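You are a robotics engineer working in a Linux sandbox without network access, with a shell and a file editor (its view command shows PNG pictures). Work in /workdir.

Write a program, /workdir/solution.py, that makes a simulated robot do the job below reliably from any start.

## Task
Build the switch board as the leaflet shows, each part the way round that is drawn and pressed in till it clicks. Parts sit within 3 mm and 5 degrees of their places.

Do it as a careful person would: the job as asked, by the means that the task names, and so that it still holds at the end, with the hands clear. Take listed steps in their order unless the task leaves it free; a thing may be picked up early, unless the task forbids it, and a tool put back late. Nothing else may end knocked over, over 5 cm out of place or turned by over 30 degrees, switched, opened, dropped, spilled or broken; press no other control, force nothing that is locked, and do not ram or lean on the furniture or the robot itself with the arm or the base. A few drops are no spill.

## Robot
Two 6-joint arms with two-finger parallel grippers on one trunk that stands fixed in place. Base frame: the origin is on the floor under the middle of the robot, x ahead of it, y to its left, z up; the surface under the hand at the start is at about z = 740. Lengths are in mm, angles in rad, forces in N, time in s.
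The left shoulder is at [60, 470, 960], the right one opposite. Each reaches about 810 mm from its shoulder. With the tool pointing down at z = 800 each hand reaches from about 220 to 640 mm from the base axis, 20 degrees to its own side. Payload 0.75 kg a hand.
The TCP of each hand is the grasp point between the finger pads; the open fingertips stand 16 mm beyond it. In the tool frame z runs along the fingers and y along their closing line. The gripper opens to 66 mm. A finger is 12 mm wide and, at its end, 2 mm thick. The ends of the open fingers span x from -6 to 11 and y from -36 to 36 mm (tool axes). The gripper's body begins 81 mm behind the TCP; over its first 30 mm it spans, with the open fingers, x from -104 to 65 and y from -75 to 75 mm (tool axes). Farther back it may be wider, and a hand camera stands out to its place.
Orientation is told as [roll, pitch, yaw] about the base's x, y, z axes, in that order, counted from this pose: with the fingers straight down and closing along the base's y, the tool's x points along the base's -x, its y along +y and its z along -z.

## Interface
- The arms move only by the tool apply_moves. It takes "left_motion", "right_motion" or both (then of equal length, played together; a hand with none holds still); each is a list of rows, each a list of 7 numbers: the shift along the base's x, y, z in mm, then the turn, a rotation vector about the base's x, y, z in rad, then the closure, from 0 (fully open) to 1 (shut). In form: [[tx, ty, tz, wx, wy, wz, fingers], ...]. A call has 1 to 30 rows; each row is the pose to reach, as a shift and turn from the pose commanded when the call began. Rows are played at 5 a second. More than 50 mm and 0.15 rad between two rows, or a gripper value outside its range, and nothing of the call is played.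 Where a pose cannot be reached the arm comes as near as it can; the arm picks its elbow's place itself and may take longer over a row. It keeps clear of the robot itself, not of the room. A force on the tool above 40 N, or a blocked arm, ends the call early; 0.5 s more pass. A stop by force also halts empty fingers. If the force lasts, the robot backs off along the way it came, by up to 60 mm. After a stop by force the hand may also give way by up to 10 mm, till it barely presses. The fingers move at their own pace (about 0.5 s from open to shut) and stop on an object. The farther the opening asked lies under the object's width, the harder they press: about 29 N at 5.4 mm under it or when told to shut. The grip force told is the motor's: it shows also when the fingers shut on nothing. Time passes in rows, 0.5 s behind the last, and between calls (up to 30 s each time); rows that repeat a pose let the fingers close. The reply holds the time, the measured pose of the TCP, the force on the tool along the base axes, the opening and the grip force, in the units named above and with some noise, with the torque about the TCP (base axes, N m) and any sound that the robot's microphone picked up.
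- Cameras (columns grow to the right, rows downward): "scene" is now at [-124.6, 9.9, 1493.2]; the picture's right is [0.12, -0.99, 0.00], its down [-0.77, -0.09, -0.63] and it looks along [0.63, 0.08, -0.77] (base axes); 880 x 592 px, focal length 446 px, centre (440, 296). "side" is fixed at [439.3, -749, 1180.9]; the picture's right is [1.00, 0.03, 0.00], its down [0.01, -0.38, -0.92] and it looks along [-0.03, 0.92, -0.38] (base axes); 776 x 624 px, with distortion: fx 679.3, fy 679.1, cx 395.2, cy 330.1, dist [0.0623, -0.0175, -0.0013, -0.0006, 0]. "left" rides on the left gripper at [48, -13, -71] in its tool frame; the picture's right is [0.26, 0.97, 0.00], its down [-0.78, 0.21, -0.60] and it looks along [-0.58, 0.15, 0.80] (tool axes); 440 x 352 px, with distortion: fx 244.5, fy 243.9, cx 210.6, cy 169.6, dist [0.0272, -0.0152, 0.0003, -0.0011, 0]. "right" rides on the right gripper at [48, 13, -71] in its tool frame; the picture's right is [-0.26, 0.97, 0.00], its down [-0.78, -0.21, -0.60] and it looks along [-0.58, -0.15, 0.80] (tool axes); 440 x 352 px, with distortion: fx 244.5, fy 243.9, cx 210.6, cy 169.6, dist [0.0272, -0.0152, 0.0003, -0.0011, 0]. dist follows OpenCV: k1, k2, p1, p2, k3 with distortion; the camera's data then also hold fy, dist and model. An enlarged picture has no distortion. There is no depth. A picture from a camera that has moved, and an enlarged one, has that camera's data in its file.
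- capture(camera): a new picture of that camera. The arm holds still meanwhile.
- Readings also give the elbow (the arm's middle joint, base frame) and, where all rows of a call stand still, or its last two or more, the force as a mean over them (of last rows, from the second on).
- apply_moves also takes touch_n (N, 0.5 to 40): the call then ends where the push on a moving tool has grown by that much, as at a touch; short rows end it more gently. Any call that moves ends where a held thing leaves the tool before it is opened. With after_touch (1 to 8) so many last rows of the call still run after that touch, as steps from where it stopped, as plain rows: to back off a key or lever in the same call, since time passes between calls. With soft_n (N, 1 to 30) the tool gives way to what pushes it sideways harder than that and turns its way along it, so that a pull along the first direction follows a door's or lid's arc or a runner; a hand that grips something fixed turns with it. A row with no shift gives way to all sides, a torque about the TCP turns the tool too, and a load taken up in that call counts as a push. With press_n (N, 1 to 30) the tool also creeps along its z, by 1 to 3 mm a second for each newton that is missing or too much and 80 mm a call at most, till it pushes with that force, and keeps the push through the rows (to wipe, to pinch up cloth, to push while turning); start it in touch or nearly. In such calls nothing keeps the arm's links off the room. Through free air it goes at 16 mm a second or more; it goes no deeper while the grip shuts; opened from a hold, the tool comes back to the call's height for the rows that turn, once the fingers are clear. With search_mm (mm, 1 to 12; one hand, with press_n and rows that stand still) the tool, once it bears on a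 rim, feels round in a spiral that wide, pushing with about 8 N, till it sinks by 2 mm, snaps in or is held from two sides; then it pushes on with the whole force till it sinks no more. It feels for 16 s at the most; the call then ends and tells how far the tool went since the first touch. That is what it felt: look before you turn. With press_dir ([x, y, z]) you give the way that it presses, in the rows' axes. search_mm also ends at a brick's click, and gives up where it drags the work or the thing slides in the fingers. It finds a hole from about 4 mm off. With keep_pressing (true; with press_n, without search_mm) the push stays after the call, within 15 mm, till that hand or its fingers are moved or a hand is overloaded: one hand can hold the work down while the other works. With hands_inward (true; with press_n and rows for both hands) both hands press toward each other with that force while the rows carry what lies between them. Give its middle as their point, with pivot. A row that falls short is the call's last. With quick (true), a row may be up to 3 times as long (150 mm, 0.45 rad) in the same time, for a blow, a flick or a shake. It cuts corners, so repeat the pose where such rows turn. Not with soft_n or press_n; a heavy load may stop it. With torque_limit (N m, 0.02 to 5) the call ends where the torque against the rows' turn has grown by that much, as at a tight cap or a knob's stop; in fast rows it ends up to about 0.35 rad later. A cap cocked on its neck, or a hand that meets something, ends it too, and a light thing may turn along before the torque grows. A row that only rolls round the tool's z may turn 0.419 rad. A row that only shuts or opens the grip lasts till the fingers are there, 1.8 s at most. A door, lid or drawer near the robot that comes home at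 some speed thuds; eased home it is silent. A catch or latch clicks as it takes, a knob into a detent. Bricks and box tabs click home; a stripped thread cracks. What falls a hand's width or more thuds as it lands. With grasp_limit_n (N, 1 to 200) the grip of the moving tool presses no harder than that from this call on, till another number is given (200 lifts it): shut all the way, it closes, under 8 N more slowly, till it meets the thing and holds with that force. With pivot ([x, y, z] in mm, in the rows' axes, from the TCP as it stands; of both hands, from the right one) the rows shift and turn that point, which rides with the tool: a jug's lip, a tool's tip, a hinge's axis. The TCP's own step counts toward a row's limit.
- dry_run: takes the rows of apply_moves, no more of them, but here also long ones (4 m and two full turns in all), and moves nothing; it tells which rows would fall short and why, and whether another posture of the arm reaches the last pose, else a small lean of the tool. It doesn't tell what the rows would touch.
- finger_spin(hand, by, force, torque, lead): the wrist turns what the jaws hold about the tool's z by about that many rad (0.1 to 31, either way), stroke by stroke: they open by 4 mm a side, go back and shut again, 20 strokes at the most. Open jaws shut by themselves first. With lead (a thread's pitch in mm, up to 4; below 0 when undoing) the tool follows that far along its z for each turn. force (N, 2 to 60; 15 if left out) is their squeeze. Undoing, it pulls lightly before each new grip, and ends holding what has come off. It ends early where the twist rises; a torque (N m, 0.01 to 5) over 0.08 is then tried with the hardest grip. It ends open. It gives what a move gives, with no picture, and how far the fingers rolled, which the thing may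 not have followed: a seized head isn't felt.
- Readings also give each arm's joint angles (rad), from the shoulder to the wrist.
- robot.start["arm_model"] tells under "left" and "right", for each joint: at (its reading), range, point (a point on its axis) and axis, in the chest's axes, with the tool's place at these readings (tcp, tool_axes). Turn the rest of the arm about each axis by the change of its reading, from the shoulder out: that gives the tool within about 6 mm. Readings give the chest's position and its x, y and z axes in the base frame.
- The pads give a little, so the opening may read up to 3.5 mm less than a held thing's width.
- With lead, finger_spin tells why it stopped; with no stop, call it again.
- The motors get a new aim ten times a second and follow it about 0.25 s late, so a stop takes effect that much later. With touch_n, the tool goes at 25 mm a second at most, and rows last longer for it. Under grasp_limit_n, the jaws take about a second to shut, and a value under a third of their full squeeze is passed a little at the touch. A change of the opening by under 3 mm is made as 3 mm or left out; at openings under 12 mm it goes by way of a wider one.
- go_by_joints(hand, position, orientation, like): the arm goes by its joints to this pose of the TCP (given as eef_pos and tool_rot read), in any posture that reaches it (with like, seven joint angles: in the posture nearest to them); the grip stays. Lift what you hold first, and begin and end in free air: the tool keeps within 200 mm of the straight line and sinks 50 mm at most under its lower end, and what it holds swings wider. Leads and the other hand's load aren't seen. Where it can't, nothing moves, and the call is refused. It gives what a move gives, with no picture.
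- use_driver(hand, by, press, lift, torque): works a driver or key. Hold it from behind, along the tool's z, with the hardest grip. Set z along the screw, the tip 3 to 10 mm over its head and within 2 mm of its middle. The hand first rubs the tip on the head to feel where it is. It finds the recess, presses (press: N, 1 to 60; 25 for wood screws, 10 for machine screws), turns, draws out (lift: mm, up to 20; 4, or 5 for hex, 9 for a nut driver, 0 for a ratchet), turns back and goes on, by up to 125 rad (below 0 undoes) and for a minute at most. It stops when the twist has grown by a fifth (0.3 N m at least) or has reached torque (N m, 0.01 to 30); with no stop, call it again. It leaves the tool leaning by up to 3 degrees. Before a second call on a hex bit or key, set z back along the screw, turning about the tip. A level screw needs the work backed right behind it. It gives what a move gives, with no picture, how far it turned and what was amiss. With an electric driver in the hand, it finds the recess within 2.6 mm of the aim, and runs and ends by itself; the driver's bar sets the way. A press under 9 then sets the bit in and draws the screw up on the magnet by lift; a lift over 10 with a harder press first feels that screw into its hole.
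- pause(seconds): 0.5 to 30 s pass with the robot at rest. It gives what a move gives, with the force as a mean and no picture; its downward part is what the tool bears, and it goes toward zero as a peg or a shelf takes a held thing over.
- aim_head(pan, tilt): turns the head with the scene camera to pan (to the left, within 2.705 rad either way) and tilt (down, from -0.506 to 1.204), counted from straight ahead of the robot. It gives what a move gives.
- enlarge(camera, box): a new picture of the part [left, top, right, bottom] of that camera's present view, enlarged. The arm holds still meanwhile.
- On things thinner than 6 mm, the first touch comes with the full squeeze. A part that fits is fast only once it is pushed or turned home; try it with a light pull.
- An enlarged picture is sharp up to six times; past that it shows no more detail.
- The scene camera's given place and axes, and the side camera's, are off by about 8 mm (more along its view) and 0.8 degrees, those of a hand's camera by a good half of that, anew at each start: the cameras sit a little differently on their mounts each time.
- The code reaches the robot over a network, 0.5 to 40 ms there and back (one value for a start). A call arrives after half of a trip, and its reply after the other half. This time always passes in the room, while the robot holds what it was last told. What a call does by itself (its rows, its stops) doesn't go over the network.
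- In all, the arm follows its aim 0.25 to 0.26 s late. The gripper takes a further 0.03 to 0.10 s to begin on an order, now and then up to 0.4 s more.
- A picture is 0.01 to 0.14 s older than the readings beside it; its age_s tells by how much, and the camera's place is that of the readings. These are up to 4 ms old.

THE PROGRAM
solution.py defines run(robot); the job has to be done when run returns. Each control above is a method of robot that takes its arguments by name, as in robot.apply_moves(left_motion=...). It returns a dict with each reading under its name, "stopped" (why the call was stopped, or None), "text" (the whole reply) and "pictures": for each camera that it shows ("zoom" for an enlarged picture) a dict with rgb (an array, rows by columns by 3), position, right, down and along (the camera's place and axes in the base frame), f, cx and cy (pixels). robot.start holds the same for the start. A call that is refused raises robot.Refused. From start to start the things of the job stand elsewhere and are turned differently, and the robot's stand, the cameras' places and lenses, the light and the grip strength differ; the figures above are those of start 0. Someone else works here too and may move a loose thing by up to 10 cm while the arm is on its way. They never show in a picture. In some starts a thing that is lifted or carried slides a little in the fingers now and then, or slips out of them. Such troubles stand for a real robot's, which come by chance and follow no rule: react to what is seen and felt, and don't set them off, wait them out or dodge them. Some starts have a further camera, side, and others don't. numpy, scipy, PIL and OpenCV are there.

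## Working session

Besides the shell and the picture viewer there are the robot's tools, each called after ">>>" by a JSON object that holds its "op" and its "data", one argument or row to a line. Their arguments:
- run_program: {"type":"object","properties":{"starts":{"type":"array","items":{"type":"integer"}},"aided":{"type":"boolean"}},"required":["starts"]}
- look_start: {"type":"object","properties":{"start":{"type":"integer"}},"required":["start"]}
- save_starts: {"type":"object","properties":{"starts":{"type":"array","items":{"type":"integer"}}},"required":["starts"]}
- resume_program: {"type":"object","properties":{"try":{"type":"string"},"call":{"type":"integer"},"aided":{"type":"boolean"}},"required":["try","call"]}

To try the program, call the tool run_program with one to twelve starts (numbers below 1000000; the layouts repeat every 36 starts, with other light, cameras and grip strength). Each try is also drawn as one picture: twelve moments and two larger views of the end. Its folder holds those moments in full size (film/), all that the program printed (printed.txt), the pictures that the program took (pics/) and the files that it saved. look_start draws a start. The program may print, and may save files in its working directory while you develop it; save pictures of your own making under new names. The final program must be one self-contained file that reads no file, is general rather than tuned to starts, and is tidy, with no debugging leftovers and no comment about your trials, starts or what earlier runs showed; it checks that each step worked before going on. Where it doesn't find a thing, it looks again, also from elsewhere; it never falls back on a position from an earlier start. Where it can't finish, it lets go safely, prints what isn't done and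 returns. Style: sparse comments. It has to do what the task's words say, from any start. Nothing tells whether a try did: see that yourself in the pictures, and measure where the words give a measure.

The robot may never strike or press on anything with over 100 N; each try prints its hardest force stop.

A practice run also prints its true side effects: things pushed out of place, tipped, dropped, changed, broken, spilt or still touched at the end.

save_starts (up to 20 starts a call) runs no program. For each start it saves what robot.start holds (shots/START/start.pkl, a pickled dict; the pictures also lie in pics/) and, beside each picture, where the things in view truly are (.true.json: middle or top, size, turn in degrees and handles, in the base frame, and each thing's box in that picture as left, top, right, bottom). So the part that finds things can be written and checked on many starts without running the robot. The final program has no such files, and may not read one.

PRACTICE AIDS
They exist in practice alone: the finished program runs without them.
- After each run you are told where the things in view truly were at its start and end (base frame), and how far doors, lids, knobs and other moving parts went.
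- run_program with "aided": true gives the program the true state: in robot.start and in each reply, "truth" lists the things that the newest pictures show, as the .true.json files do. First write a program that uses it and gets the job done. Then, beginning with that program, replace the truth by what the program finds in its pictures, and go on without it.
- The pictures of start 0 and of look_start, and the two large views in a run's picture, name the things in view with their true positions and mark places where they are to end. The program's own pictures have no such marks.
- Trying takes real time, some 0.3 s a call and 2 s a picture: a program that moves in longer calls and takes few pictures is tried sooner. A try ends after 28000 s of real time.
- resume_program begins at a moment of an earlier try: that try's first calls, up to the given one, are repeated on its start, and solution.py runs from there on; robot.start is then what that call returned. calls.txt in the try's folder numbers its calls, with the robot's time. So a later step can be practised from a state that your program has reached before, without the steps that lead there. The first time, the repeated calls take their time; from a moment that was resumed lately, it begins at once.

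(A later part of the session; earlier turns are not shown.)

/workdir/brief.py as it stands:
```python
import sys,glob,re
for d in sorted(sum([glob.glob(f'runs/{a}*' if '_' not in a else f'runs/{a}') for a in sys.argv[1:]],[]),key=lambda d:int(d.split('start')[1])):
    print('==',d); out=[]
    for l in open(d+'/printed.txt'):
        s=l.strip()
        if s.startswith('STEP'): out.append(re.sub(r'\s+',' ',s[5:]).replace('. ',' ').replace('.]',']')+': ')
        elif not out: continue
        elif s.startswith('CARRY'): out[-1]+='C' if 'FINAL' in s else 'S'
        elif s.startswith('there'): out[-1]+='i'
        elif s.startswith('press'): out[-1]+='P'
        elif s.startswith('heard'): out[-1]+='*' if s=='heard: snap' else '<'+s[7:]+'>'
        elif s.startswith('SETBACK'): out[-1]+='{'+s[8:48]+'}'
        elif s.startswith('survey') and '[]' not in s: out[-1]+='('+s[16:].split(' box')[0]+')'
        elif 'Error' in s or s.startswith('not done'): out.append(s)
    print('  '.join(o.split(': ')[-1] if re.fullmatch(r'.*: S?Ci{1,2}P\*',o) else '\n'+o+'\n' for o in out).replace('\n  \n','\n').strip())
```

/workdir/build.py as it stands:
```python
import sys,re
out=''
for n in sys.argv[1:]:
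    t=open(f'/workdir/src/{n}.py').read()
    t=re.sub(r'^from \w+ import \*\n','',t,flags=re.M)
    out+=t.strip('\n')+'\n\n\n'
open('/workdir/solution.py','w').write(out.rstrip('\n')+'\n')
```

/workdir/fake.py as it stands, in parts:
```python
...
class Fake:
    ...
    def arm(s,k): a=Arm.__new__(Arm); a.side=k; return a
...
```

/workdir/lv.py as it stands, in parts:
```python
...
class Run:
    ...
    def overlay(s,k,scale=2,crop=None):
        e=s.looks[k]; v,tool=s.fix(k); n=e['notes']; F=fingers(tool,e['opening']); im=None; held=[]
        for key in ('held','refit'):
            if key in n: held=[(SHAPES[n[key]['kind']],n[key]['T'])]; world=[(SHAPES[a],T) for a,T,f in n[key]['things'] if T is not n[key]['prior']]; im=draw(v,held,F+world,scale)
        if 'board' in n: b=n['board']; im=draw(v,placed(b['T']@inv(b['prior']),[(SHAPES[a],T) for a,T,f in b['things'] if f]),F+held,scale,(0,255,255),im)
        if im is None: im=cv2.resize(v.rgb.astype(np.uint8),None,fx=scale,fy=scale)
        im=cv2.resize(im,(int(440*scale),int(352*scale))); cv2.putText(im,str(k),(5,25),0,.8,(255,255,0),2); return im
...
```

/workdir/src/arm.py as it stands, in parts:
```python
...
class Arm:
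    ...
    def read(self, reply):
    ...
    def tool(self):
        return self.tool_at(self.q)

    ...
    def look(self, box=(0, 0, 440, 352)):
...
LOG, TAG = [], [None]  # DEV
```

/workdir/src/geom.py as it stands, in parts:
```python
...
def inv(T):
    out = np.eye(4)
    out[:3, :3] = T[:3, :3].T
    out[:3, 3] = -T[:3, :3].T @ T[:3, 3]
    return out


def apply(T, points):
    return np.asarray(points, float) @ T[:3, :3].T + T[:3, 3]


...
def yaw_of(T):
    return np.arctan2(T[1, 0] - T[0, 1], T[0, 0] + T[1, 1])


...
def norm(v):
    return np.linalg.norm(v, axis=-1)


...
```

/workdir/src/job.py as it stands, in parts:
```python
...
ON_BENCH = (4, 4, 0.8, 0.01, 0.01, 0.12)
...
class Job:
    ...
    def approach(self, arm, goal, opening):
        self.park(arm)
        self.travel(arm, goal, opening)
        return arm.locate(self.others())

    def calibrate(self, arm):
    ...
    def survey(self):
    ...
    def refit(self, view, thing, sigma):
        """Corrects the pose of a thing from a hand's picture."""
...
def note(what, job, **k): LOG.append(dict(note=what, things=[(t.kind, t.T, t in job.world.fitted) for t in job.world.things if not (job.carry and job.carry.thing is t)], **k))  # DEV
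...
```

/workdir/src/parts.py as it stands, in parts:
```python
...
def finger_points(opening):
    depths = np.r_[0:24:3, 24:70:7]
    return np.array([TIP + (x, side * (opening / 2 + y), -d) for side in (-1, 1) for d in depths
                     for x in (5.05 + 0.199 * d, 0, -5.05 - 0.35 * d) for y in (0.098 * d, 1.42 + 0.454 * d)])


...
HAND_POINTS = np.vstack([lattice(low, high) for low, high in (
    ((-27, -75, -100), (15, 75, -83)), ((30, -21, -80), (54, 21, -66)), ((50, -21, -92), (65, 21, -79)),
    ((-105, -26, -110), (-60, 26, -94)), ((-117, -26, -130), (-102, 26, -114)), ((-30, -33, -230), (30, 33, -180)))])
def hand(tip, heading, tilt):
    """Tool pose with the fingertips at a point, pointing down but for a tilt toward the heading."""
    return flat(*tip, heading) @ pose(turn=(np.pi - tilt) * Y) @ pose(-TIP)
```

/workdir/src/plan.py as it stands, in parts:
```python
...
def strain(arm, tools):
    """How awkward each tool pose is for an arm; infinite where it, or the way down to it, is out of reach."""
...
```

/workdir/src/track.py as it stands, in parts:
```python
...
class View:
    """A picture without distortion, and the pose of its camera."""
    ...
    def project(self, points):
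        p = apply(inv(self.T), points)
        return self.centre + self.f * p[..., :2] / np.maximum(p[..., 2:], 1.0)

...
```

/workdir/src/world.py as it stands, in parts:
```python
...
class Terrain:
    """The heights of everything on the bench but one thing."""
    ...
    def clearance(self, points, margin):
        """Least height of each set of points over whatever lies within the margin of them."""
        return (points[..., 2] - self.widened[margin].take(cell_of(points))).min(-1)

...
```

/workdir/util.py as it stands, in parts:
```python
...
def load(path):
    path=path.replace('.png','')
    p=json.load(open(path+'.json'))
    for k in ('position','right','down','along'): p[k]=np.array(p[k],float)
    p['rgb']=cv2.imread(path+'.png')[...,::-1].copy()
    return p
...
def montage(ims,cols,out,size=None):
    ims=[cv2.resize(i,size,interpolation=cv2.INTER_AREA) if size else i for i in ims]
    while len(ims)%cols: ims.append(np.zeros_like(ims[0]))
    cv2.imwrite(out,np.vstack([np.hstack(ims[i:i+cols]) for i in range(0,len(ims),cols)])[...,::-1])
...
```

View /workdir/tmp/m.png

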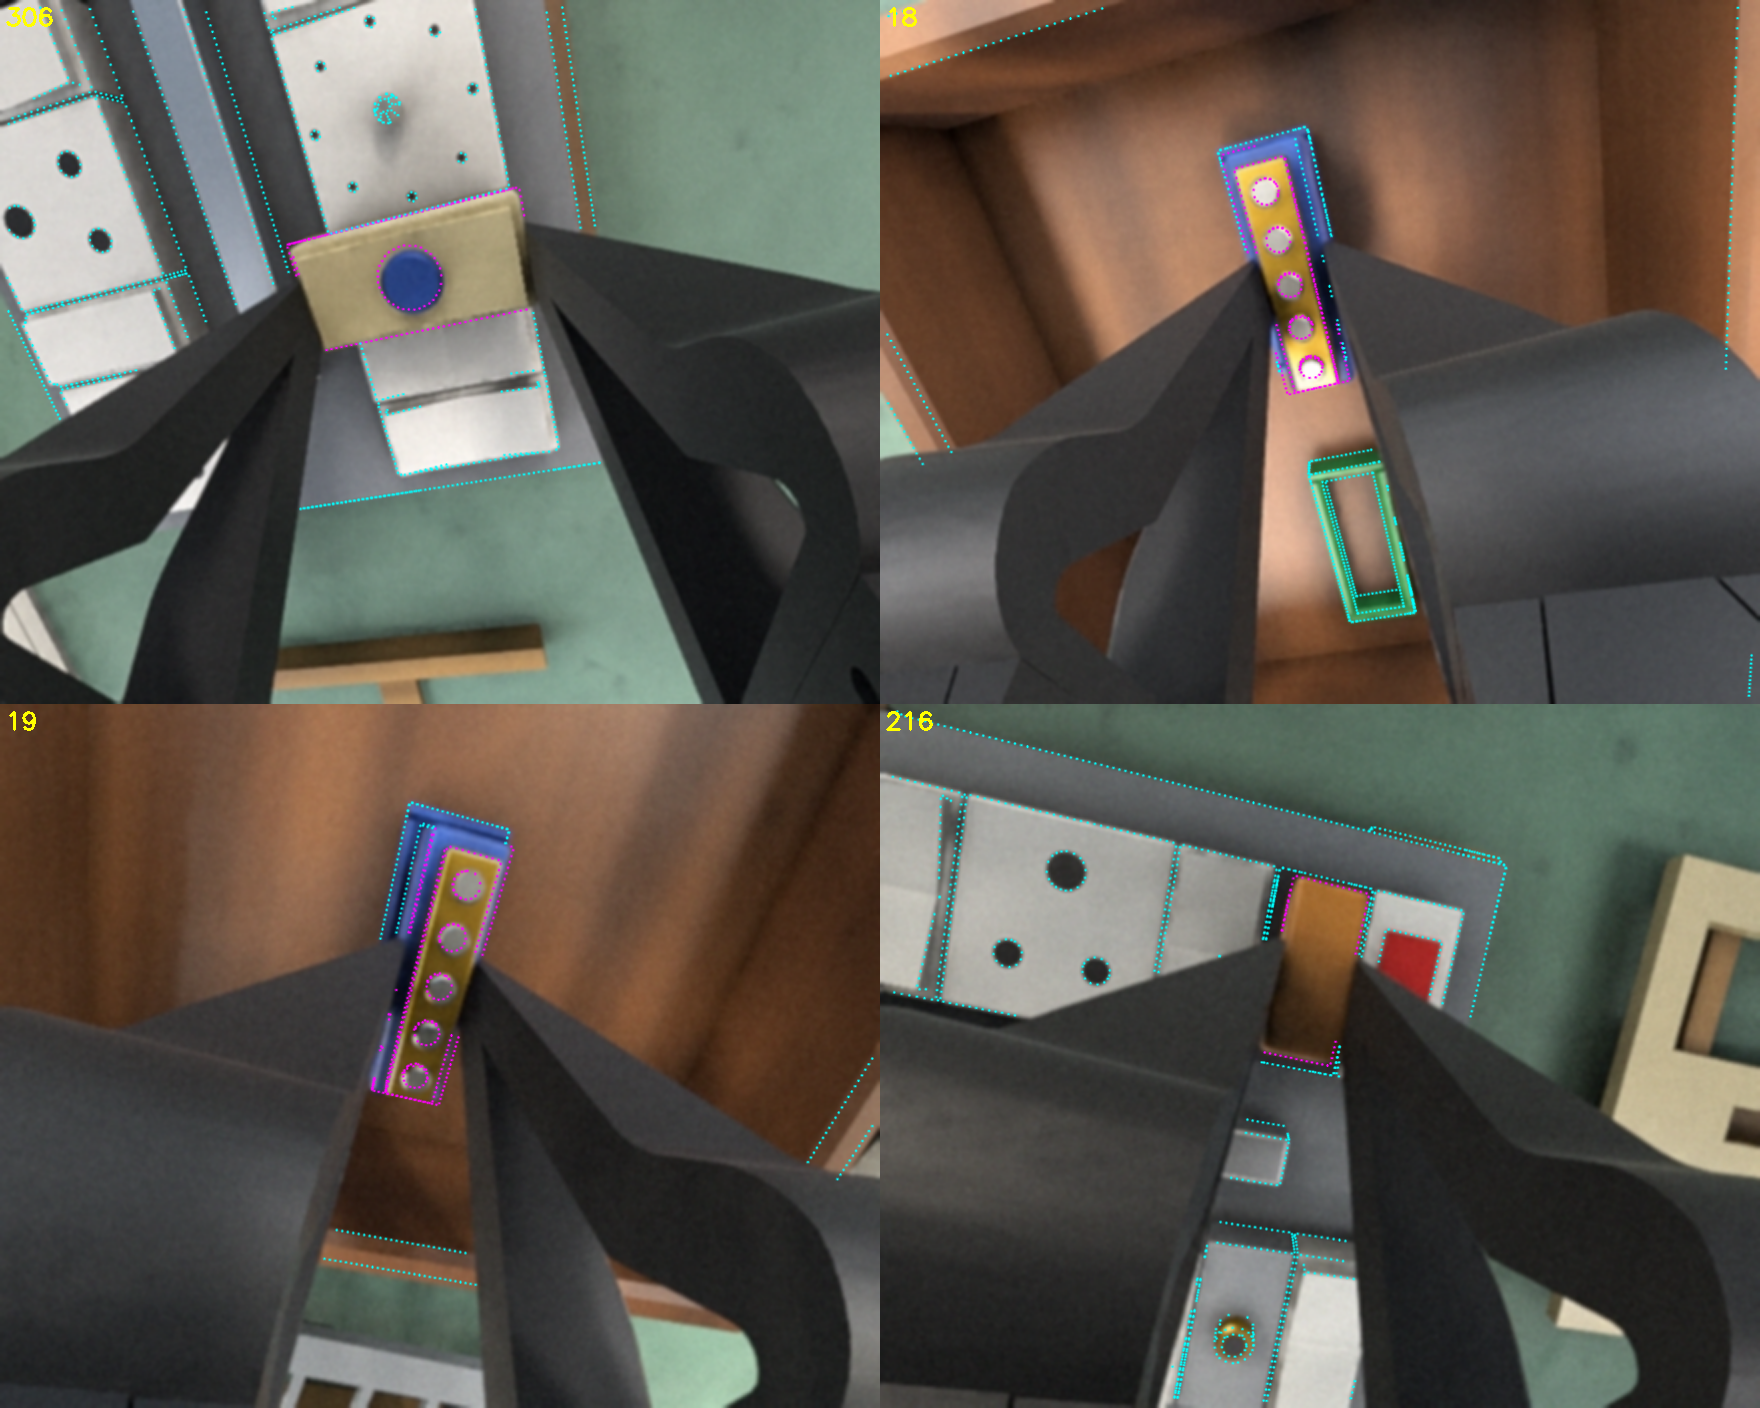

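```bash
cd /workdir && cat > ins.py <<'EOF'
import sys,glob,re
rows=[]
for d in sorted(sum([glob.glob(f'runs/{a}*' if '_' not in a else f'runs/{a}') for a in sys.argv[1:]],[])):
    for blk in open(d+'/printed.txt').read().split('CARRY ')[1:]:
        h=blk.split('\n')[0]
        if 'FINAL' not in h or 'there' not in blk: continue
        m=re.match(r'(.*) (left|right) cost \S+ w (\d+) tilt (\S+)',h); f=lambda s:' '.join(f'{float(x):4.1f}' for x in s.split())
        held=re.findall(r'held (\S+) \d+ \[(.*?)\]',blk); th=re.findall(r'there \[(.*?)\]',blk)
        rows.append(f"{m[1][:8]:8} {d.split('start')[1]:>2} {m[2][0]} w{m[3]} t{m[4]:>3} n{len(th)} held {float(held[0][0]):.2f} [{f(held[0][1])}] last [{f(th[-1])}]")
print('\n'.join(sorted(rows)))
EOF
python3 ins.py 014
```

```text
aerial o  0 l w44 t-30 n2 held 0.64 [ 0.5 -0.3 -0.9  0.7 -1.8  0.2] last [ 0.8 -2.0 12.3 -3.4  1.0  0.1]
aerial o  1 l w44 t-15 n1 held 0.58 [ 0.1 -0.0 -0.9  0.4 -0.3  0.2] last [ 0.0  0.3 12.0 -0.1  0.2  0.5]
aerial o  1 l w44 t-15 n8 held 0.59 [ 3.6  0.2 -2.5  1.0 -6.6  0.3] last [ 4.6 -5.1 20.7 -7.1 -2.8  0.2]
aerial o  3 r w44 t-15 n2 held 0.57 [ 1.2  0.8 -2.8 -2.4  1.9 -1.5] last [ 0.2 -0.7 10.0  2.6 -0.8 -0.2]
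aerial o  7 r w44 t-15 n5 held 0.51 [ 0.5  0.5 -1.3 -0.9 -2.5 -0.9] last [-2.1 -3.4 21.0 -3.5 -0.8 -0.1]
aerial o  7 r w44 t-15 n8 held 0.48 [ 0.1  0.6 -2.9 -0.7 -6.4 -0.5] last [-0.3  2.0  3.8  3.2 -0.5  0.1]
aerial o  7 r w44 t-15 n8 held 0.58 [ 1.6  0.1 -3.2 -0.7 -6.2 -0.6] last [ 0.6 -2.0 22.9  0.0 -1.8 -0.3]
bell pus  0 l w44 t-15 n1 held 0.79 [-0.5 -0.1  0.3 -0.7 -5.5 -1.2] last [ 0.3  0.4 13.1  1.3  0.0 -0.0]
bell pus  0 l w44 t-40 n1 held 0.50 [ 0.7 -0.9 -2.1  2.5  5.7  1.1] last [-2.2  1.0 15.3  0.6  1.2 -0.0]
bell pus  1 l w44 t 30 n1 held 0.53 [-0.9  0.1 -0.8 -0.0  0.8 -0.1] last [ 1.2 -1.0 11.8 -0.5  0.3  0.2]
bell pus  3 r w44 t-30 n1 held 0.78 [-0.5  0.1  2.8 -0.2 -0.9 -0.1] last [-0.6 -0.2  6.9 -0.6  0.1 -0.2]
bell pus  7 r w44 t-15 n8 held 0.60 [ 1.0  0.1 -2.1 -1.1 -6.1 -0.9] last [-1.6  2.5 21.1  0.7  0.5 -0.5]
bell pus  7 r w44 t-15 n8 held 0.60 [ 1.1  0.1 -2.6 -1.1 -6.3 -0.5] last [-0.5 -0.1 18.2  0.3 -0.6 -0.2]
bell pus  7 r w44 t-15 n8 held 0.61 [ 0.9  0.2 -2.5 -1.0 -6.2 -0.6] last [-0.7 -4.2 18.1 -7.7  1.3 -0.3]
bell pus  7 r w44 t-15 n8 held 0.61 [ 1.2  0.1 -2.6 -0.6 -6.5 -0.3] last [ 1.6 -0.2 17.8  0.2 -1.8 -0.1]
bell pus  7 r w44 t-15 n8 held 0.62 [ 1.0  0.2 -2.5 -1.5 -6.2 -0.8] last [-1.1  0.9 15.4  0.6 -0.5 -0.4]
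bell pus  7 r w44 t-15 n8 held 0.63 [ 1.1  0.2 -2.5 -1.3 -5.9 -0.5] last [-1.0  0.0 19.5 -0.2 -0.3 -0.0]
cover     0 r w19 t-48 n1 held 0.71 [-1.0 -0.1  0.5 -0.0  0.0 -0.3] last [-1.6 -0.1 10.0 -0.6  0.5 -0.2]
cover     1 r w19 t-40 n1 held 0.61 [-0.5 -0.0  0.2 -0.5  0.5 -0.0] last [ 0.1 -0.1  5.2  0.3 -0.4  0.2]
cover     3 r w44 t-40 n2 held 0.85 [ 0.0  0.0  0.2 -0.1  0.2  0.2] last [ 0.2  0.4  8.4  0.0 -0.6 -0.1]
cover     7 r w19 t-15 n1 held 0.77 [-0.1  0.1 -0.0  0.3  0.1  0.2] last [ 0.4 -0.3  6.9  0.0  0.3 -0.6]
earth li  0 l w14 t 30 n1 held 0.40 [-0.7 -0.4 -0.0  2.8 -0.9 -1.4] last [-1.8  1.2  4.3  1.2  2.0  0.5]
earth li  0 l w14 t 30 n8 held 0.41 [-0.3 -0.3 -0.8  1.5 -0.3 -0.5] last [ 0.6  1.8  8.7  6.4  0.2  0.5]
earth li  1 l w14 t-15 n3 held 0.52 [-0.3  0.3 -0.7 -3.3 -0.7 -0.6] last [-0.9 -0.7  2.2 -0.9  0.1  0.2]
earth li  3 r w14 t-30 n6 held 0.48 [-0.3 -0.1  0.2 -0.5 -2.8 -0.2] last [ 1.4 -2.1  2.8 -0.1 -0.2 -0.2]
earth li  7 r w14 t-15 n1 held 0.47 [-0.4 -0.2  0.2  1.8  1.3  0.8] last [-0.1 -0.6  3.4 -0.4 -0.7  0.1]
frame     0 l w14 t-30 n2 held 0.63 [ 0.2 -0.1  0.8  0.1 -0.4  0.1] last [-1.4  1.5  3.8  0.6 -0.6  0.4]
frame     1 l w11 t  0 n1 held 0.77 [-0.0 -0.0  0.1 -0.0  0.1 -0.0] last [-1.1 -0.3  1.6 -0.4 -0.1  0.1]
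frame     3 l w14 t-15 n1 held 0.76 [-0.3  0.1  0.2  0.1  0.2 -0.0] last [-0.9  0.4  0.4 -0.4 -0.0 -0.1]
frame     7 r w14 t-15 n3 held 0.67 [-0.9  0.0 -0.0 -0.1  0.4  0.2] last [ 1.4  0.1  0.6  0.9 -0.1 -0.1]
fuse bas  0 l w22 t-40 n3 held 0.59 [ 0.9  0.3  0.7 -0.6  1.7 -1.0] last [-0.6  0.3 12.2 -1.6 -0.7  0.0]
fuse bas  1 l w22 t-30 n1 held 0.69 [-0.2  0.2 -0.3 -0.4 -1.2 -0.7] last [-0.2  0.7  9.7  0.3  0.1 -0.3]
fuse bas  3 r w44 t-40 n1 held 0.44 [ 0.4  0.0  0.1 -0.1 -0.2  0.1] last [-0.1  1.0 19.1  0.4  0.3 -1.5]
fuse bas  3 r w44 t-40 n2 held 0.52 [ 0.5  0.0  0.7  0.5 -0.5  0.2] last [ 1.2  0.0  8.3 -3.4 -0.6 -0.2]
fuse bas  7 r w44 t 30 n1 held 0.72 [ 0.5 -0.0  0.4 -0.1  0.1  0.3] last [-0.5  0.9  7.7  0.2 -0.5 -0.4]
fuse car  0 l w14 t-40 n1 held 0.54 [ 1.2 -0.8 -3.3 -3.6  3.5 -0.8] last [ 1.8 -0.3  7.0 -0.3 -3.1 -0.2]
fuse car  0 l w14 t-40 n7 held 0.50 [ 0.5 -0.5 -1.2 -1.5  9.8 -2.4] last [-0.1  3.0 15.8  5.4  9.0 -0.5]
fuse car  0 l w14 t-40 n8 held 0.54 [ 0.3 -0.4 -1.7 -2.8  3.9 -0.6] last [ 1.5 -1.4  6.0 -0.2  0.7 -1.0]
fuse car  0 l w14 t-40 n8 held 0.54 [ 0.5 -0.4 -1.5 -2.2  6.3 -2.8] last [-0.3 -2.3 12.2 -0.8  1.0 -1.1]
fuse car  0 l w14 t-40 n8 held 0.54 [ 0.9 -0.7 -2.3 -2.9  5.5 -1.8] last [ 1.4 -0.9  6.0 -1.5  0.2  0.4]
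fuse car  1 l w14 t-30 n6 held 0.59 [ 2.9 -1.3 -4.8 -1.0 10.4 -2.0] last [-0.8 -0.7  4.6  0.1 -0.2  0.1]
fuse car  1 l w14 t-30 n8 held 0.51 [ 0.0 -0.7  0.6  0.6  1.3 -0.2] last [-2.2  0.3  5.0 -0.2  0.4  0.2]
fuse car  1 l w14 t-30 n8 held 0.56 [ 1.5 -0.4 -1.2  2.4 10.4  0.4] last [-2.8 -0.3  7.4  0.3  0.0  0.2]
fuse car  1 l w14 t-30 n8 held 0.64 [-0.9 -0.3  2.2 -2.5  1.6  0.2] last [ 0.8  0.0  8.0 -0.2 -0.1 -0.5]
fuse car  3 r w14 t-30 n1 held 0.62 [-1.4  0.6  1.6  1.3 -7.4 -0.2] last [ 1.7  0.8  4.9  0.9  0.9 -0.7]
fuse car  7 r w14 t  0 n1 held 0.53 [-0.7  0.5 -0.2  3.1 -1.9  0.4] last [-1.0 -0.3  2.8  0.2  0.6 -0.7]
fuse car  7 r w14 t  0 n2 held 0.53 [ 0.5  0.5 -1.1  3.0 -0.7  1.0] last [ 0.3 -0.2 11.3  0.0 -4.9 -0.3]
knob      0 l w29 t-15 n1 held 0.52 [ 0.9 -0.3  0.1 -3.0 -2.9 -0.7] last [-0.2 -0.1  3.4  0.3  3.2  0.5]
knob      1 l w29 t-15 n1 held 0.65 [ 1.4 -0.2 -1.5  2.4  6.0  2.2] last [ 1.7 -0.5  5.6  3.0 -21.7 -0.4]
knob      3 r w29 t-30 n1 held 0.72 [ 0.0  0.1  0.3  0.2  1.5  0.2] last [-0.2  0.2  2.8 -0.8  0.1 -0.7]
knob      7 r w29 t-15 n1 held 0.59 [-0.5  0.5  0.2  2.2 -5.5  0.3] last [ 0.2 -0.3  3.5  0.7  1.1 -0.2]
neon      0 l w22 t-40 n1 held 0.58 [ 0.7 -0.1  1.0  1.2  0.5  0.1] last [-0.5 -0.1 12.6 -0.8  0.1  0.2]
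neon      1 l w22 t-30 n1 held 0.68 [ 0.5 -0.1  0.2  0.3  0.4 -0.1] last [ 0.4 -0.3 11.1 -0.1 -1.1  0.2]
neon      3 r w22 t-30 n1 held 0.67 [ 0.1  0.0 -0.3  0.6 -1.0  0.2] last [ 0.7  0.3  9.7  0.8 -0.1 -0.1]
neon      7 r w44 t-48 n1 held 0.64 [-1.5 -0.0 -0.5 -0.1 -1.8 -0.1] last [-0.9 -0.1  7.7  0.2  0.4 -0.2]
neutral   0 l w14 t-15 n5 held 0.44 [ 0.6  0.4  0.3 -1.9  0.3 -0.4] last [ 1.5  0.6  0.7  2.3 -0.6  0.4]
neutral   0 l w14 t-15 n8 held 0.40 [-0.1  0.5  0.8 -2.8 -0.2 -1.0] last [ 2.8 -2.4 10.7 -2.2 -4.0 -0.4]
neutral   1 l w14 t  0 n3 held 0.40 [-0.9  0.4  1.9 -1.0 -0.9  0.3] last [-1.7  0.3  3.9 -0.1  1.3  0.1]
neutral   1 l w14 t 40 n2 held 0.44 [-1.0 -0.2 -0.7  0.5 -0.9 -0.1] last [-0.6  1.5  4.1 10.8 -0.9  1.9]
neutral   3 l w14 t-30 n1 held 0.66 [-0.7  0.3  0.5 -0.5 -1.0 -0.6] last [ 0.2  0.3  2.6  0.9 -0.8 -0.6]
neutral   7 r w14 t-15 n7 held 0.49 [-1.3 -0.2  1.8 -1.2 -1.1  0.4] last [ 2.0  0.6  3.5  0.6  0.0 -0.1]
neutral   7 r w14 t-15 n8 held 0.46 [-2.4 -0.7  1.8  1.4 -2.2  0.6] last [-2.9 -4.6  9.5 -2.2  0.6 -0.3]
outlet    0 l w44 t-30 n1 held 0.81 [ 0.2 -0.1 -0.1  0.8  0.5 -0.1] last [ 0.4 -0.5  9.2 -0.5  0.0 -0.2]
outlet    0 l w44 t-30 n1 held 0.83 [-0.1 -0.1  0.1 -0.0  1.1 -0.1] last [ 1.0  0.0  8.3 -0.3  0.3 -0.3]
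outlet    1 l w44 t  0 n1 held 0.67 [-1.0  0.0 -0.4  0.1 -0.1 -0.1] last [ 0.2  0.1  7.8  0.4 -0.5 -0.1]
outlet    1 l w44 t-15 n1 held 0.68 [ 0.6 -0.3 -0.5  2.1 -0.7  0.9] last [ 1.1  0.4 10.5 -0.0 -0.2 -0.1]
outlet    3 l w44 t-40 n1 held 0.89 [-0.4  0.1  0.2  0.0 -0.1 -0.4] last [-0.3  0.8  8.0  0.0  0.6  0.2]
outlet    3 r w44 t 48 n2 held 0.53 [ 1.4  0.1 -0.6 -0.3 -0.5  0.1] last [-0.0  0.4  7.5 -0.6  0.1 -0.1]
outlet    7 r w44 t  0 n1 held 0.71 [-1.4  0.1 -1.0 -0.4 -0.3 -0.0] last [ 0.3  0.2  8.6  0.5 -0.3 -0.0]
outlet    7 r w44 t-15 n1 held 0.88 [-0.8 -0.0  0.3 -0.1 -0.1 -0.1] last [ 0.2  0.3 11.8 -0.5  0.4 -0.1]
regulato  0 l w44 t-15 n1 held 0.62 [ 0.5 -0.1  0.4 -0.4 -0.0 -0.5] last [ 0.3  0.4 10.7  0.5  0.1  0.1]
regulato  1 l w44 t-15 n1 held 0.71 [ 0.3 -0.1 -0.1 -0.1 -1.3  0.1] last [-0.0 -0.7 13.1 -0.3  0.0 -0.2]
regulato  3 l w44 t-30 n1 held 0.67 [-0.2  0.0  0.2  0.1 -0.1 -0.2] last [ 0.4 -0.3  8.0  0.1 -0.9 -0.1]
regulato  7 r w44 t-15 n1 held 0.68 [-0.6  0.1  0.2  0.3  0.1  0.1] last [ 0.1 -0.5  9.5  0.0  0.4  0.1]
switch    0 l w22 t-15 n1 held 0.64 [ 0.0 -0.3 -0.1 -1.5  0.0 -0.4] last [-0.7  0.7  8.7  0.5  0.1  0.9]
switch    0 l w22 t-15 n1 held 0.69 [ 0.5 -0.3 -0.4 -1.1  1.0 -0.9] last [-0.8  0.3  7.9  0.1 -0.1 -0.1]
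switch    0 l w22 t-30 n1 held 0.70 [-0.1 -0.4 -1.4 -0.5  1.0 -0.6] last [-0.1  0.5  8.7  0.4  0.1  0.1]
switch    0 l w22 t-30 n2 held 0.76 [ 1.1 -0.3 -0.3 -0.8 -0.4 -0.7] last [ 1.6  0.3 12.4  0.3  0.5 -0.6]
switch    0 l w44 t-15 n3 held 0.73 [ 0.9 -0.3 -1.9  2.4 -4.7  0.7] last [-0.3  1.9  7.9  1.4  0.6  0.1]
switch    0 r w44 t-48 n1 held 0.49 [-1.1  0.2 -0.5  0.6  0.9  0.8] last [-0.1 -0.0 11.0 -0.2  0.6 -0.2]
switch    1 l w22 t-15 n1 held 0.62 [ 0.6 -0.5 -0.1  0.4 -0.7 -0.4] last [ 0.1 -0.3  8.7 -0.2  0.4 -0.1]
switch    1 l w22 t-15 n1 held 0.67 [ 0.1 -0.1  0.0 -0.7 -0.8 -0.2] last [-0.4  1.4 10.6  1.8  0.2 -0.1]
switch    1 l w22 t-15 n6 held 0.49 [-0.9 -0.4  0.6 -2.2 -15.2  2.9] last [-14.4 -3.1 31.8 -0.3 15.7  0.3]
switch    1 l w22 t-30 n4 held 0.62 [ 0.5 -0.5  0.3 -0.7  1.7  0.6] last [ 0.9  0.6 14.4  1.0  0.7 -0.8]
switch    1 l w22 t-30 n8 held 0.62 [ 0.6 -0.2 -0.6 -0.6 -1.7  0.3] last [-0.3 -1.0 16.5  0.3  1.7  0.5]
switch    1 l w44 t-15 n8 held 0.61 [ 0.7 -0.0 -1.8  0.3 -8.6 -3.3] last [ 4.7 -2.9 21.6 -1.8 -1.3  0.2]
switch    1 l w44 t-30 n1 held 0.77 [-0.2 -0.1 -0.4  0.4 -0.9  0.5] last [-0.3  0.7 13.2  0.3  0.4 -0.1]
switch    1 l w44 t-48 n2 held 0.54 [-1.1 -0.1  0.0 -0.0 -0.1 -0.1] last [-0.5 -0.2  6.7  1.8  0.2  0.5]
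switch    1 r w44 t-30 n2 held 0.75 [-1.1 -1.9  0.7  0.1 -8.6 -0.1] last [-0.1  0.2 15.1 -1.4  0.3  0.6]
switch    3 l w22 t-15 n6 held 0.62 [ 0.3 -0.1 -0.4  0.7  0.1  0.4] last [ 0.5 -1.1 13.7 -0.0 -0.1  0.4]
switch    3 l w22 t-40 n1 held 0.63 [-1.9 -0.2  1.8  0.8 -0.8  0.6] last [ 1.0 -0.7 14.1  0.7 -0.8  0.3]
switch    3 l w44 t-15 n5 held 0.63 [ 1.5  0.6 -2.4  0.3  1.8  0.4] last [ 2.4  4.7 14.2 15.3  0.3 -0.4]
switch    3 r w22 t 48 n1 held 0.50 [-0.9 -0.2  1.4  0.3  0.4  1.0] last [-0.0  0.3  8.5  1.0  0.1 -0.4]
switch    3 r w22 t-40 n1 held 0.61 [ 0.7  0.3  9.4 -0.6 -21.8 -1.2] last [-0.9  0.1 10.8 -0.4 -0.2  0.4]
switch    3 r w22 t-40 n1 held 0.63 [-0.4  0.1  0.2 -0.4  0.7 -0.4] last [ 0.1 -0.1 12.2 -0.4 -0.3 -0.0]
switch    3 r w44 t-40 n1 held 0.57 [-0.8  0.1 -0.3 -0.4  0.7 -0.4] last [ 0.2 -1.7  9.6  0.6 -0.9 -0.6]
switch    7 r w22 t-15 n1 held 0.52 [ 0.2  0.5 -0.8  0.1  0.4  0.2] last [-0.9  0.0  9.2  0.3 -0.1 -0.6]
switch    7 r w22 t-15 n1 held 0.61 [-0.2  0.3  0.3  0.4  0.8  1.0] last [-0.2 -0.9 10.1 -1.0 -0.2  0.5]
switch    7 r w22 t-15 n1 held 0.64 [-0.7  0.3  0.1  0.7 -0.2  0.2] last [-0.2 -0.2 13.0  0.0  0.3 -0.0]
switch    7 r w22 t-15 n1 held 0.65 [-0.0  0.2  0.1  1.2  0.3  0.3] last [ 0.3 -0.1 10.1 -0.3 -0.2  0.1]
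switch    7 r w44 t 48 n8 held 0.47 [ 0.1  0.1 -3.2 -3.1 -6.7 -1.3] last [-0.6 -0.9 13.2  0.4 -0.7 -0.0]
switch    7 r w44 t 48 n8 held 0.53 [ 0.1 -0.3 -0.9 -1.7  1.8 -1.0] last [-1.3 -3.6 18.9 -0.6  0.9 -0.2]
switch    7 r w44 t-15 n3 held 0.67 [ 1.7  0.0 -2.3 -0.8 -6.4 -0.6] last [-1.6 18.0  3.6  3.4  0.6 -0.6]
switch    7 r w44 t-15 n8 held 0.69 [-0.1 -0.1 -3.4 -0.3 -6.8 -0.3] last [-0.3 -0.3 19.4 -2.7 -0.3 -0.4]
switch    7 r w44 t-30 n1 held 0.73 [-1.2  0.2  0.2  0.2  0.2 -0.1] last [ 0.2  1.3  9.6  0.0  0.1 -0.5]
```

```bash
cd /workdir
cat > src/x7.py <<'EOF'
from job import *
def zoom_on(arm,P,r):
    v=View(dict(arm.robot.start['pictures'][arm.side])); v.T=arm.tool@arm.mount; c=v.project(P); h=r*v.f/apply(inv(v.T),P)[2]*v.size/v.size[1]; h=np.minimum(h,v.size/2); c=np.clip(c,h,v.size-h)
    return arm.look(np.r_[c-h,c+h])
def viewpoint(job,arm,P,az,el,dist=150):
    T=np.array([hand((0,0,0),h,t) for h in np.arange(36)*np.pi/18 for t in np.radians(np.arange(-50,51,5))]); C=T@arm.mount
    T[:,:3,3]+=P-dist*C[:,:3,2]-C[:,:3,3]; ter=Terrain(job.world); pts=np.vstack([finger_points(66),HAND_POINTS])
    want=np.array([np.cos(az)*np.cos(el),np.sin(az)*np.cos(el),-np.sin(el)])
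    c=.1*strain(arm,T)+3*np.minimum(norm(C[:,:3,2]-want),norm(C[:,:3,2]-want*(-1,-1,1)))+9*(ter.clearance(np.array([apply(t,pts) for t in T]),12)<8)
    return T[c.argmin()]
def run(robot):
    np.set_printoptions(precision=1, suppress=True, linewidth=200)
    job=Job(robot)
    try:
        job.survey()
        for a in job.arms: job.calibrate(a)
        todo=[]
        for kind in ('neutral link','switch','bell push','neon','aerial outlet','fuse base','fuse carrier','knob','box'):
            th=min((t for t in job.world.things if t.kind==kind),key=lambda t:-abs(t.T[1,3])); todo.append(th)
        for th in sorted(todo,key=lambda t:t.T[1,3]):
            a=job.arms[int(th.T[1,3]<0)]; P=th.middle if th.kind!='box' else apply(th.T,(0,45,12)); TAG[0]=th.kind
            for az,el in ((.3,.62),(1.4,.62),(2.3,1.1)) if th.kind!='box' else ((.3,.8),(1.4,.9)):
                v=job.approach(a,viewpoint(job,a,P,yaw_of(th.T)+az,el),66)
                if th.kind!='box':
                    try: job.refit(v,th,ON_BENCH)
                    except Setback: pass
                zoom_on(a,P,min(th.shape.radius,32)*1.15); note('refit',job,kind=th.kind,prior=th.T,T=th.T)
    except Exception:
        import traceback; print(traceback.format_exc())
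    import pickle; pickle.dump(LOG, open('log.pkl', 'wb')); print(' '*1500)
EOF
python3 build.py geom track parts kin arm survey world plan job x7; export OMP_NUM_THREADS=1; python3 - <<'EOF' | tail -8 | cut -c1-200
from fake import *
import x7,os
r=Fake(0); os.chdir('tmp'); x7.run(r); print(r.t)
EOF
```

```text
locate left 0.65 697 11 [-0.3 -0.2 -0.4] [-0.1 -0.1 -0. ]
 fit switch 0.81 158 [ 0.1 -0.  -0.2  0.1  0.  -0.2]
locate left 0.72 227 10 [-0.8  0.1 -0.1] [ 0.1 -0.4 -0.6]
 fit switch 0.87 138 [-0.   0.1 -0.   0.2  0.1  0. ]
locate left 0.82 455 10 [ 0.4  0.3 -0.5] [-0.1 -0.1 -0.1]
 fit switch 0.79 148 [ 0.2 -0.  -0.1 -0.1  0.1 -0.2]
                                                                                                                                                                                                        
196.79999999999762
```

>>> {"op": "run_program", "data": {
  "starts": [0,9]
}}

```text
start 0: the program ran to its end; ended at 233 s after 112 calls; force stops 0; side effects: none; picture: runs/015_start0/film.png
truly, at the start (base frame, mm): neutral link middle [389.0, 20.0, 751.0], turned -92.0 degrees; earth link middle [412.0, 95.0, 751.0], turned -82.0 degrees; grid frame middle [589.0, 385.0, 758.0], turned 176.0 degrees; three-pin outlet middle [436.0, 563.0, 754.0], turned 136.0 degrees; three-pin outlet middle [349.0, -67.0, 754.0], turned 42.0 degrees; fan regulator middle [351.0, 433.0, 759.0], turned 107.0 degrees; light switch middle [507.0, 570.0, 756.0], turned 126.0 degrees; light switch middle [344.0, 191.0, 756.0], turned 39.0 degrees; light switch middle [343.0, 4.0, 756.0], turned -168.0 degrees; light switch middle [448.0, -13.0, 756.0], turned -108.0 degrees; light switch middle [381.0, -232.0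, 756.0], turned 132.0 degrees; light switch middle [372.0, -182.0, 756.0], turned -92.0 degrees; fuse base middle [363.0, 83.0, 754.0], turned -177.0 degrees; neon indicator middle [420.0, 221.0, 754.0], turned -11.0 degrees; bell push middle [454.0, -89.0, 756.0], turned 132.0 degrees; aerial outlet middle [430.0, 427.0, 757.0], turned -34.0 degrees
truly, at the end (base frame, mm): neutral link middle [389.0, 20.0, 751.0], turned -92.0 degrees; earth link middle [412.0, 95.0, 751.0], turned -82.0 degrees; grid frame middle [589.0, 385.0, 758.0], turned 176.0 degrees; three-pin outlet middle [436.0, 563.0, 754.0], turned 136.0 degrees; three-pin outlet middle [349.0, -67.0, 754.0], turned 42.0 degrees; fan regulator middle [351.0, 433.0, 759.0], turned 107.0 degrees; light switch middle [507.0, 570.0, 756.0], turned 126.0 degrees; light switch middle [344.0, 191.0, 756.0], turned 39.0 degrees; light switch middle [343.0, 4.0, 756.0], turned -168.0 degrees; light switch middle [448.0, -13.0, 756.0], turned -108.0 degrees; light switch middle [381.0, -232.0, 756.0], turned 132.0 degrees; light switch middle [372.0, -182.0, 756.0], turned -92.0 degrees; fuse base middle [363.0, 83.0, 754.0], turned -177.0 degrees; neon indicator middle [420.0, 221.0, 754.0], turned -11.0 degrees; bell push middle [454.0, -89.0, 756.0], turned 132.0 degrees; aerial outlet middle [430.0, 427.0, 757.0], turned -34.0 degrees
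  0.5 -0.4] [ 0.2 -0.  -0. ]
 fit fuse carrier 0.59 86 [ 0.1  0.  -0.3  0.6 -0.2  0.4]
locate left 0.69 258 10 [ 0.1 -0.3 -0.4] [ 0.1  0.3 -0.2]
 fit fuse carrier 0.78 85 [-0.1 -0.2  0.1  0.5 -0.5 -1.5]
locate left 0.53 459 10 [-0.4 -0.2  0.3] [-0.1 -0.1 -0. ]
 fit fuse carrier 0.61 81 [ 0.3 -0.2 -0.5 -0.2  0.2  1.2]
locate left 0.48 904 11 [-1.2 -1.  -0.3] [ 0.  -0.3  0.1]
 fit aerial outlet 0.66 154 [-2.  -0.4 -0.7  0.2  0.3 -0.2]
locate left 0.52 568 10 [-1.   0.2  0.1] [ 0.3 -0.3 -0.1]
 fit aerial outlet 0.7 131 [ 1.2  0.7  1.   0.2 -0.3  0.7]
locate left 0.64 864 10 [0.4 0.2 0.3] [-0.1 -0.  -0.1]
 fit aerial outlet 0.62 152 [ 0.5 -0.  -0.4  0.1 -0.4 -0.5]
locate left 0.59 389 10 [-0.3 -0.5  0.8] [-0.   0.2  0.2]
 fit switch 0.62 154 [ 0.2  0.1 -0.1 -0.1 -0.5 -0.2]
locate left 0.57 266 10 [0.3 0.4 0.1] [-0.2  0.6  0.6]
 fit switch 0.63 137 [-0.5 -0.6  0.6  0.7  1.   0.7]
locate left 0.58 447 10 [-0.5 -1.   1.5] [ 0.7 -0.2  0.1]
 fit switch 0.69 154 [ 0.2  0.4 -0.2 -0.6 -0.8 -0.8]

start 9: the program ran to its end; ended at 249 s after 113 calls; force stops 0; side effects: none; picture: runs/015_start9/film.png
truly, at the start (base frame, mm): neutral link middle [391.0, -112.0, 751.0], turned 15.0 degrees; earth link middle [419.0, 448.0, 751.0], turned 83.0 degrees; grid frame middle [530.0, 425.0, 758.0], turned -90.0 degrees; three-pin outlet middle [327.0, 420.0, 754.0], turned 108.0 degrees; three-pin outlet middle [319.0, -235.0, 754.0], turned -36.0 degrees; fan regulator middle [308.0, 316.0, 759.0], turned 120.0 degrees; light switch middle [363.0, 502.0, 756.0], turned 162.0 degrees; light switch middle [282.0, 97.0, 756.0], turned -11.0 degrees; light switch middle [581.0, 286.0, 756.0], turned -96.0 degrees; light switch middle [309.0, -40.0, 756.0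], turned -111.0 degrees; light switch middle [295.0, -168.0, 756.0], turned -107.0 degrees; light switch middle [352.0, 48.0, 756.0], turned 75.0 degrees; fuse base middle [501.0, 278.0, 754.0], turned -132.0 degrees; neon indicator middle [389.0, 294.0, 754.0], turned 88.0 degrees; bell push middle [397.0, -161.0, 756.0], turned -105.0 degrees; aerial outlet middle [392.0, -48.0, 757.0], turned 144.0 degrees
truly, at the end (base frame, mm): neutral link middle [391.0, -112.0, 751.0], turned 15.0 degrees; earth link middle [419.0, 448.0, 751.0], turned 83.0 degrees; grid frame middle [530.0, 425.0, 758.0], turned -90.0 degrees; three-pin outlet middle [327.0, 420.0, 754.0], turned 108.0 degrees; three-pin outlet middle [319.0, -235.0, 754.0], turned -36.0 degrees; fan regulator middle [308.0, 316.0, 759.0], turned 120.0 degrees; light switch middle [363.0, 502.0, 756.0], turned 162.0 degrees; light switch middle [282.0, 97.0, 756.0], turned -11.0 degrees; light switch middle [581.0, 286.0, 756.0], turned -96.0 degrees; light switch middle [309.0, -40.0, 756.0], turned -111.0 degrees; light switch middle [295.0, -168.0, 756.0], turned -107.0 degrees; light switch middle [352.0, 48.0, 756.0], turned 75.0 degrees; fuse base middle [501.0, 278.0, 754.0], turned -132.0 degrees; neon indicator middle [389.0, 294.0, 754.0], turned 88.0 degrees; bell push middle [397.0, -161.0, 756.0], turned -105.0 degrees; aerial outlet middle [392.0, -48.0, 757.0], turned 144.0 degrees
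t 0.46 579 11 [-0.1  0.3 -0.1] [ 0.3 -0.3 -0.1]
 fit neon 0.78 171 [-1.9 -0.8  0.4 -0.3  0.3 -0.2]
locate left 0.5 873 10 [-0.6  0.6  0.3] [ 0.2 -0.3  0.2]
 fit neon 0.75 142 [ 1.   0.3  0.6  0.3 -0.1 -0.1]
locate left 0.56 792 10 [-0.1 -0.6 -0. ] [-0.  -0.2 -0. ]
 fit neon 0.83 166 [ 0.5 -0.1 -0.6 -0.4 -0.5  0.3]
locate left 0.68 327 11 [ 0.1  0.4 -1.1] [ 0.1  0.1 -0.1]
 fit fuse carrier 0.66 86 [ 1.   0.6 -0.6  0.7 -0.2 -0.1]
locate left 0.55 1119 11 [ 0.6  0.4 -0.7] [ 0.  -0.2 -0.1]
 fit fuse carrier 0.66 86 [-0.5 -0.3  0.3 -0.4  0.3  0.1]
locate left 0.65 664 10 [ 0.1  0.6 -0.1] [ 0.1 -0.1 -0.2]
 fit fuse carrier 0.65 80 [ 0.1 -0.7 -0.5 -0.6 -0.1 -0.1]
locate left 0.55 1131 10 [-0.5 -0.3 -0.5] [-0.1 -0.1  0.1]
 fit switch 0.76 160 [-1.  -0.5 -0.4 -0.1  0.8 -0.3]
locate left 0.47 627 10 [-0.6  0.4 -0.4] [-0.1 -0.2  0.2]
 fit switch 0.65 155 [ 0.7  0.3  0.5  0.5 -1.  -0.5]
locate left 0.66 781 10 [ 0.4 -0.4 -0.4] [ 0.3 -0.1 -0.1]
 fit switch 0.69 146 [ 0.4 -0.  -0.6 -0.4  0.2  1. ]
```

```bash
cd /workdir
python3 - <<'EOF'
from lv import *
r=Run('015_start9'); Z_=[e for e in r.looks if 'T' in e and load(e['file'])['f']>300]
montage([cv2.resize(load(e['file'])['rgb'],(330,264),interpolation=cv2.INTER_AREA) for e in Z_ if e['tag']!='neon'],6,'tmp/m.png')
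EOF
```

```text
(no output)
```

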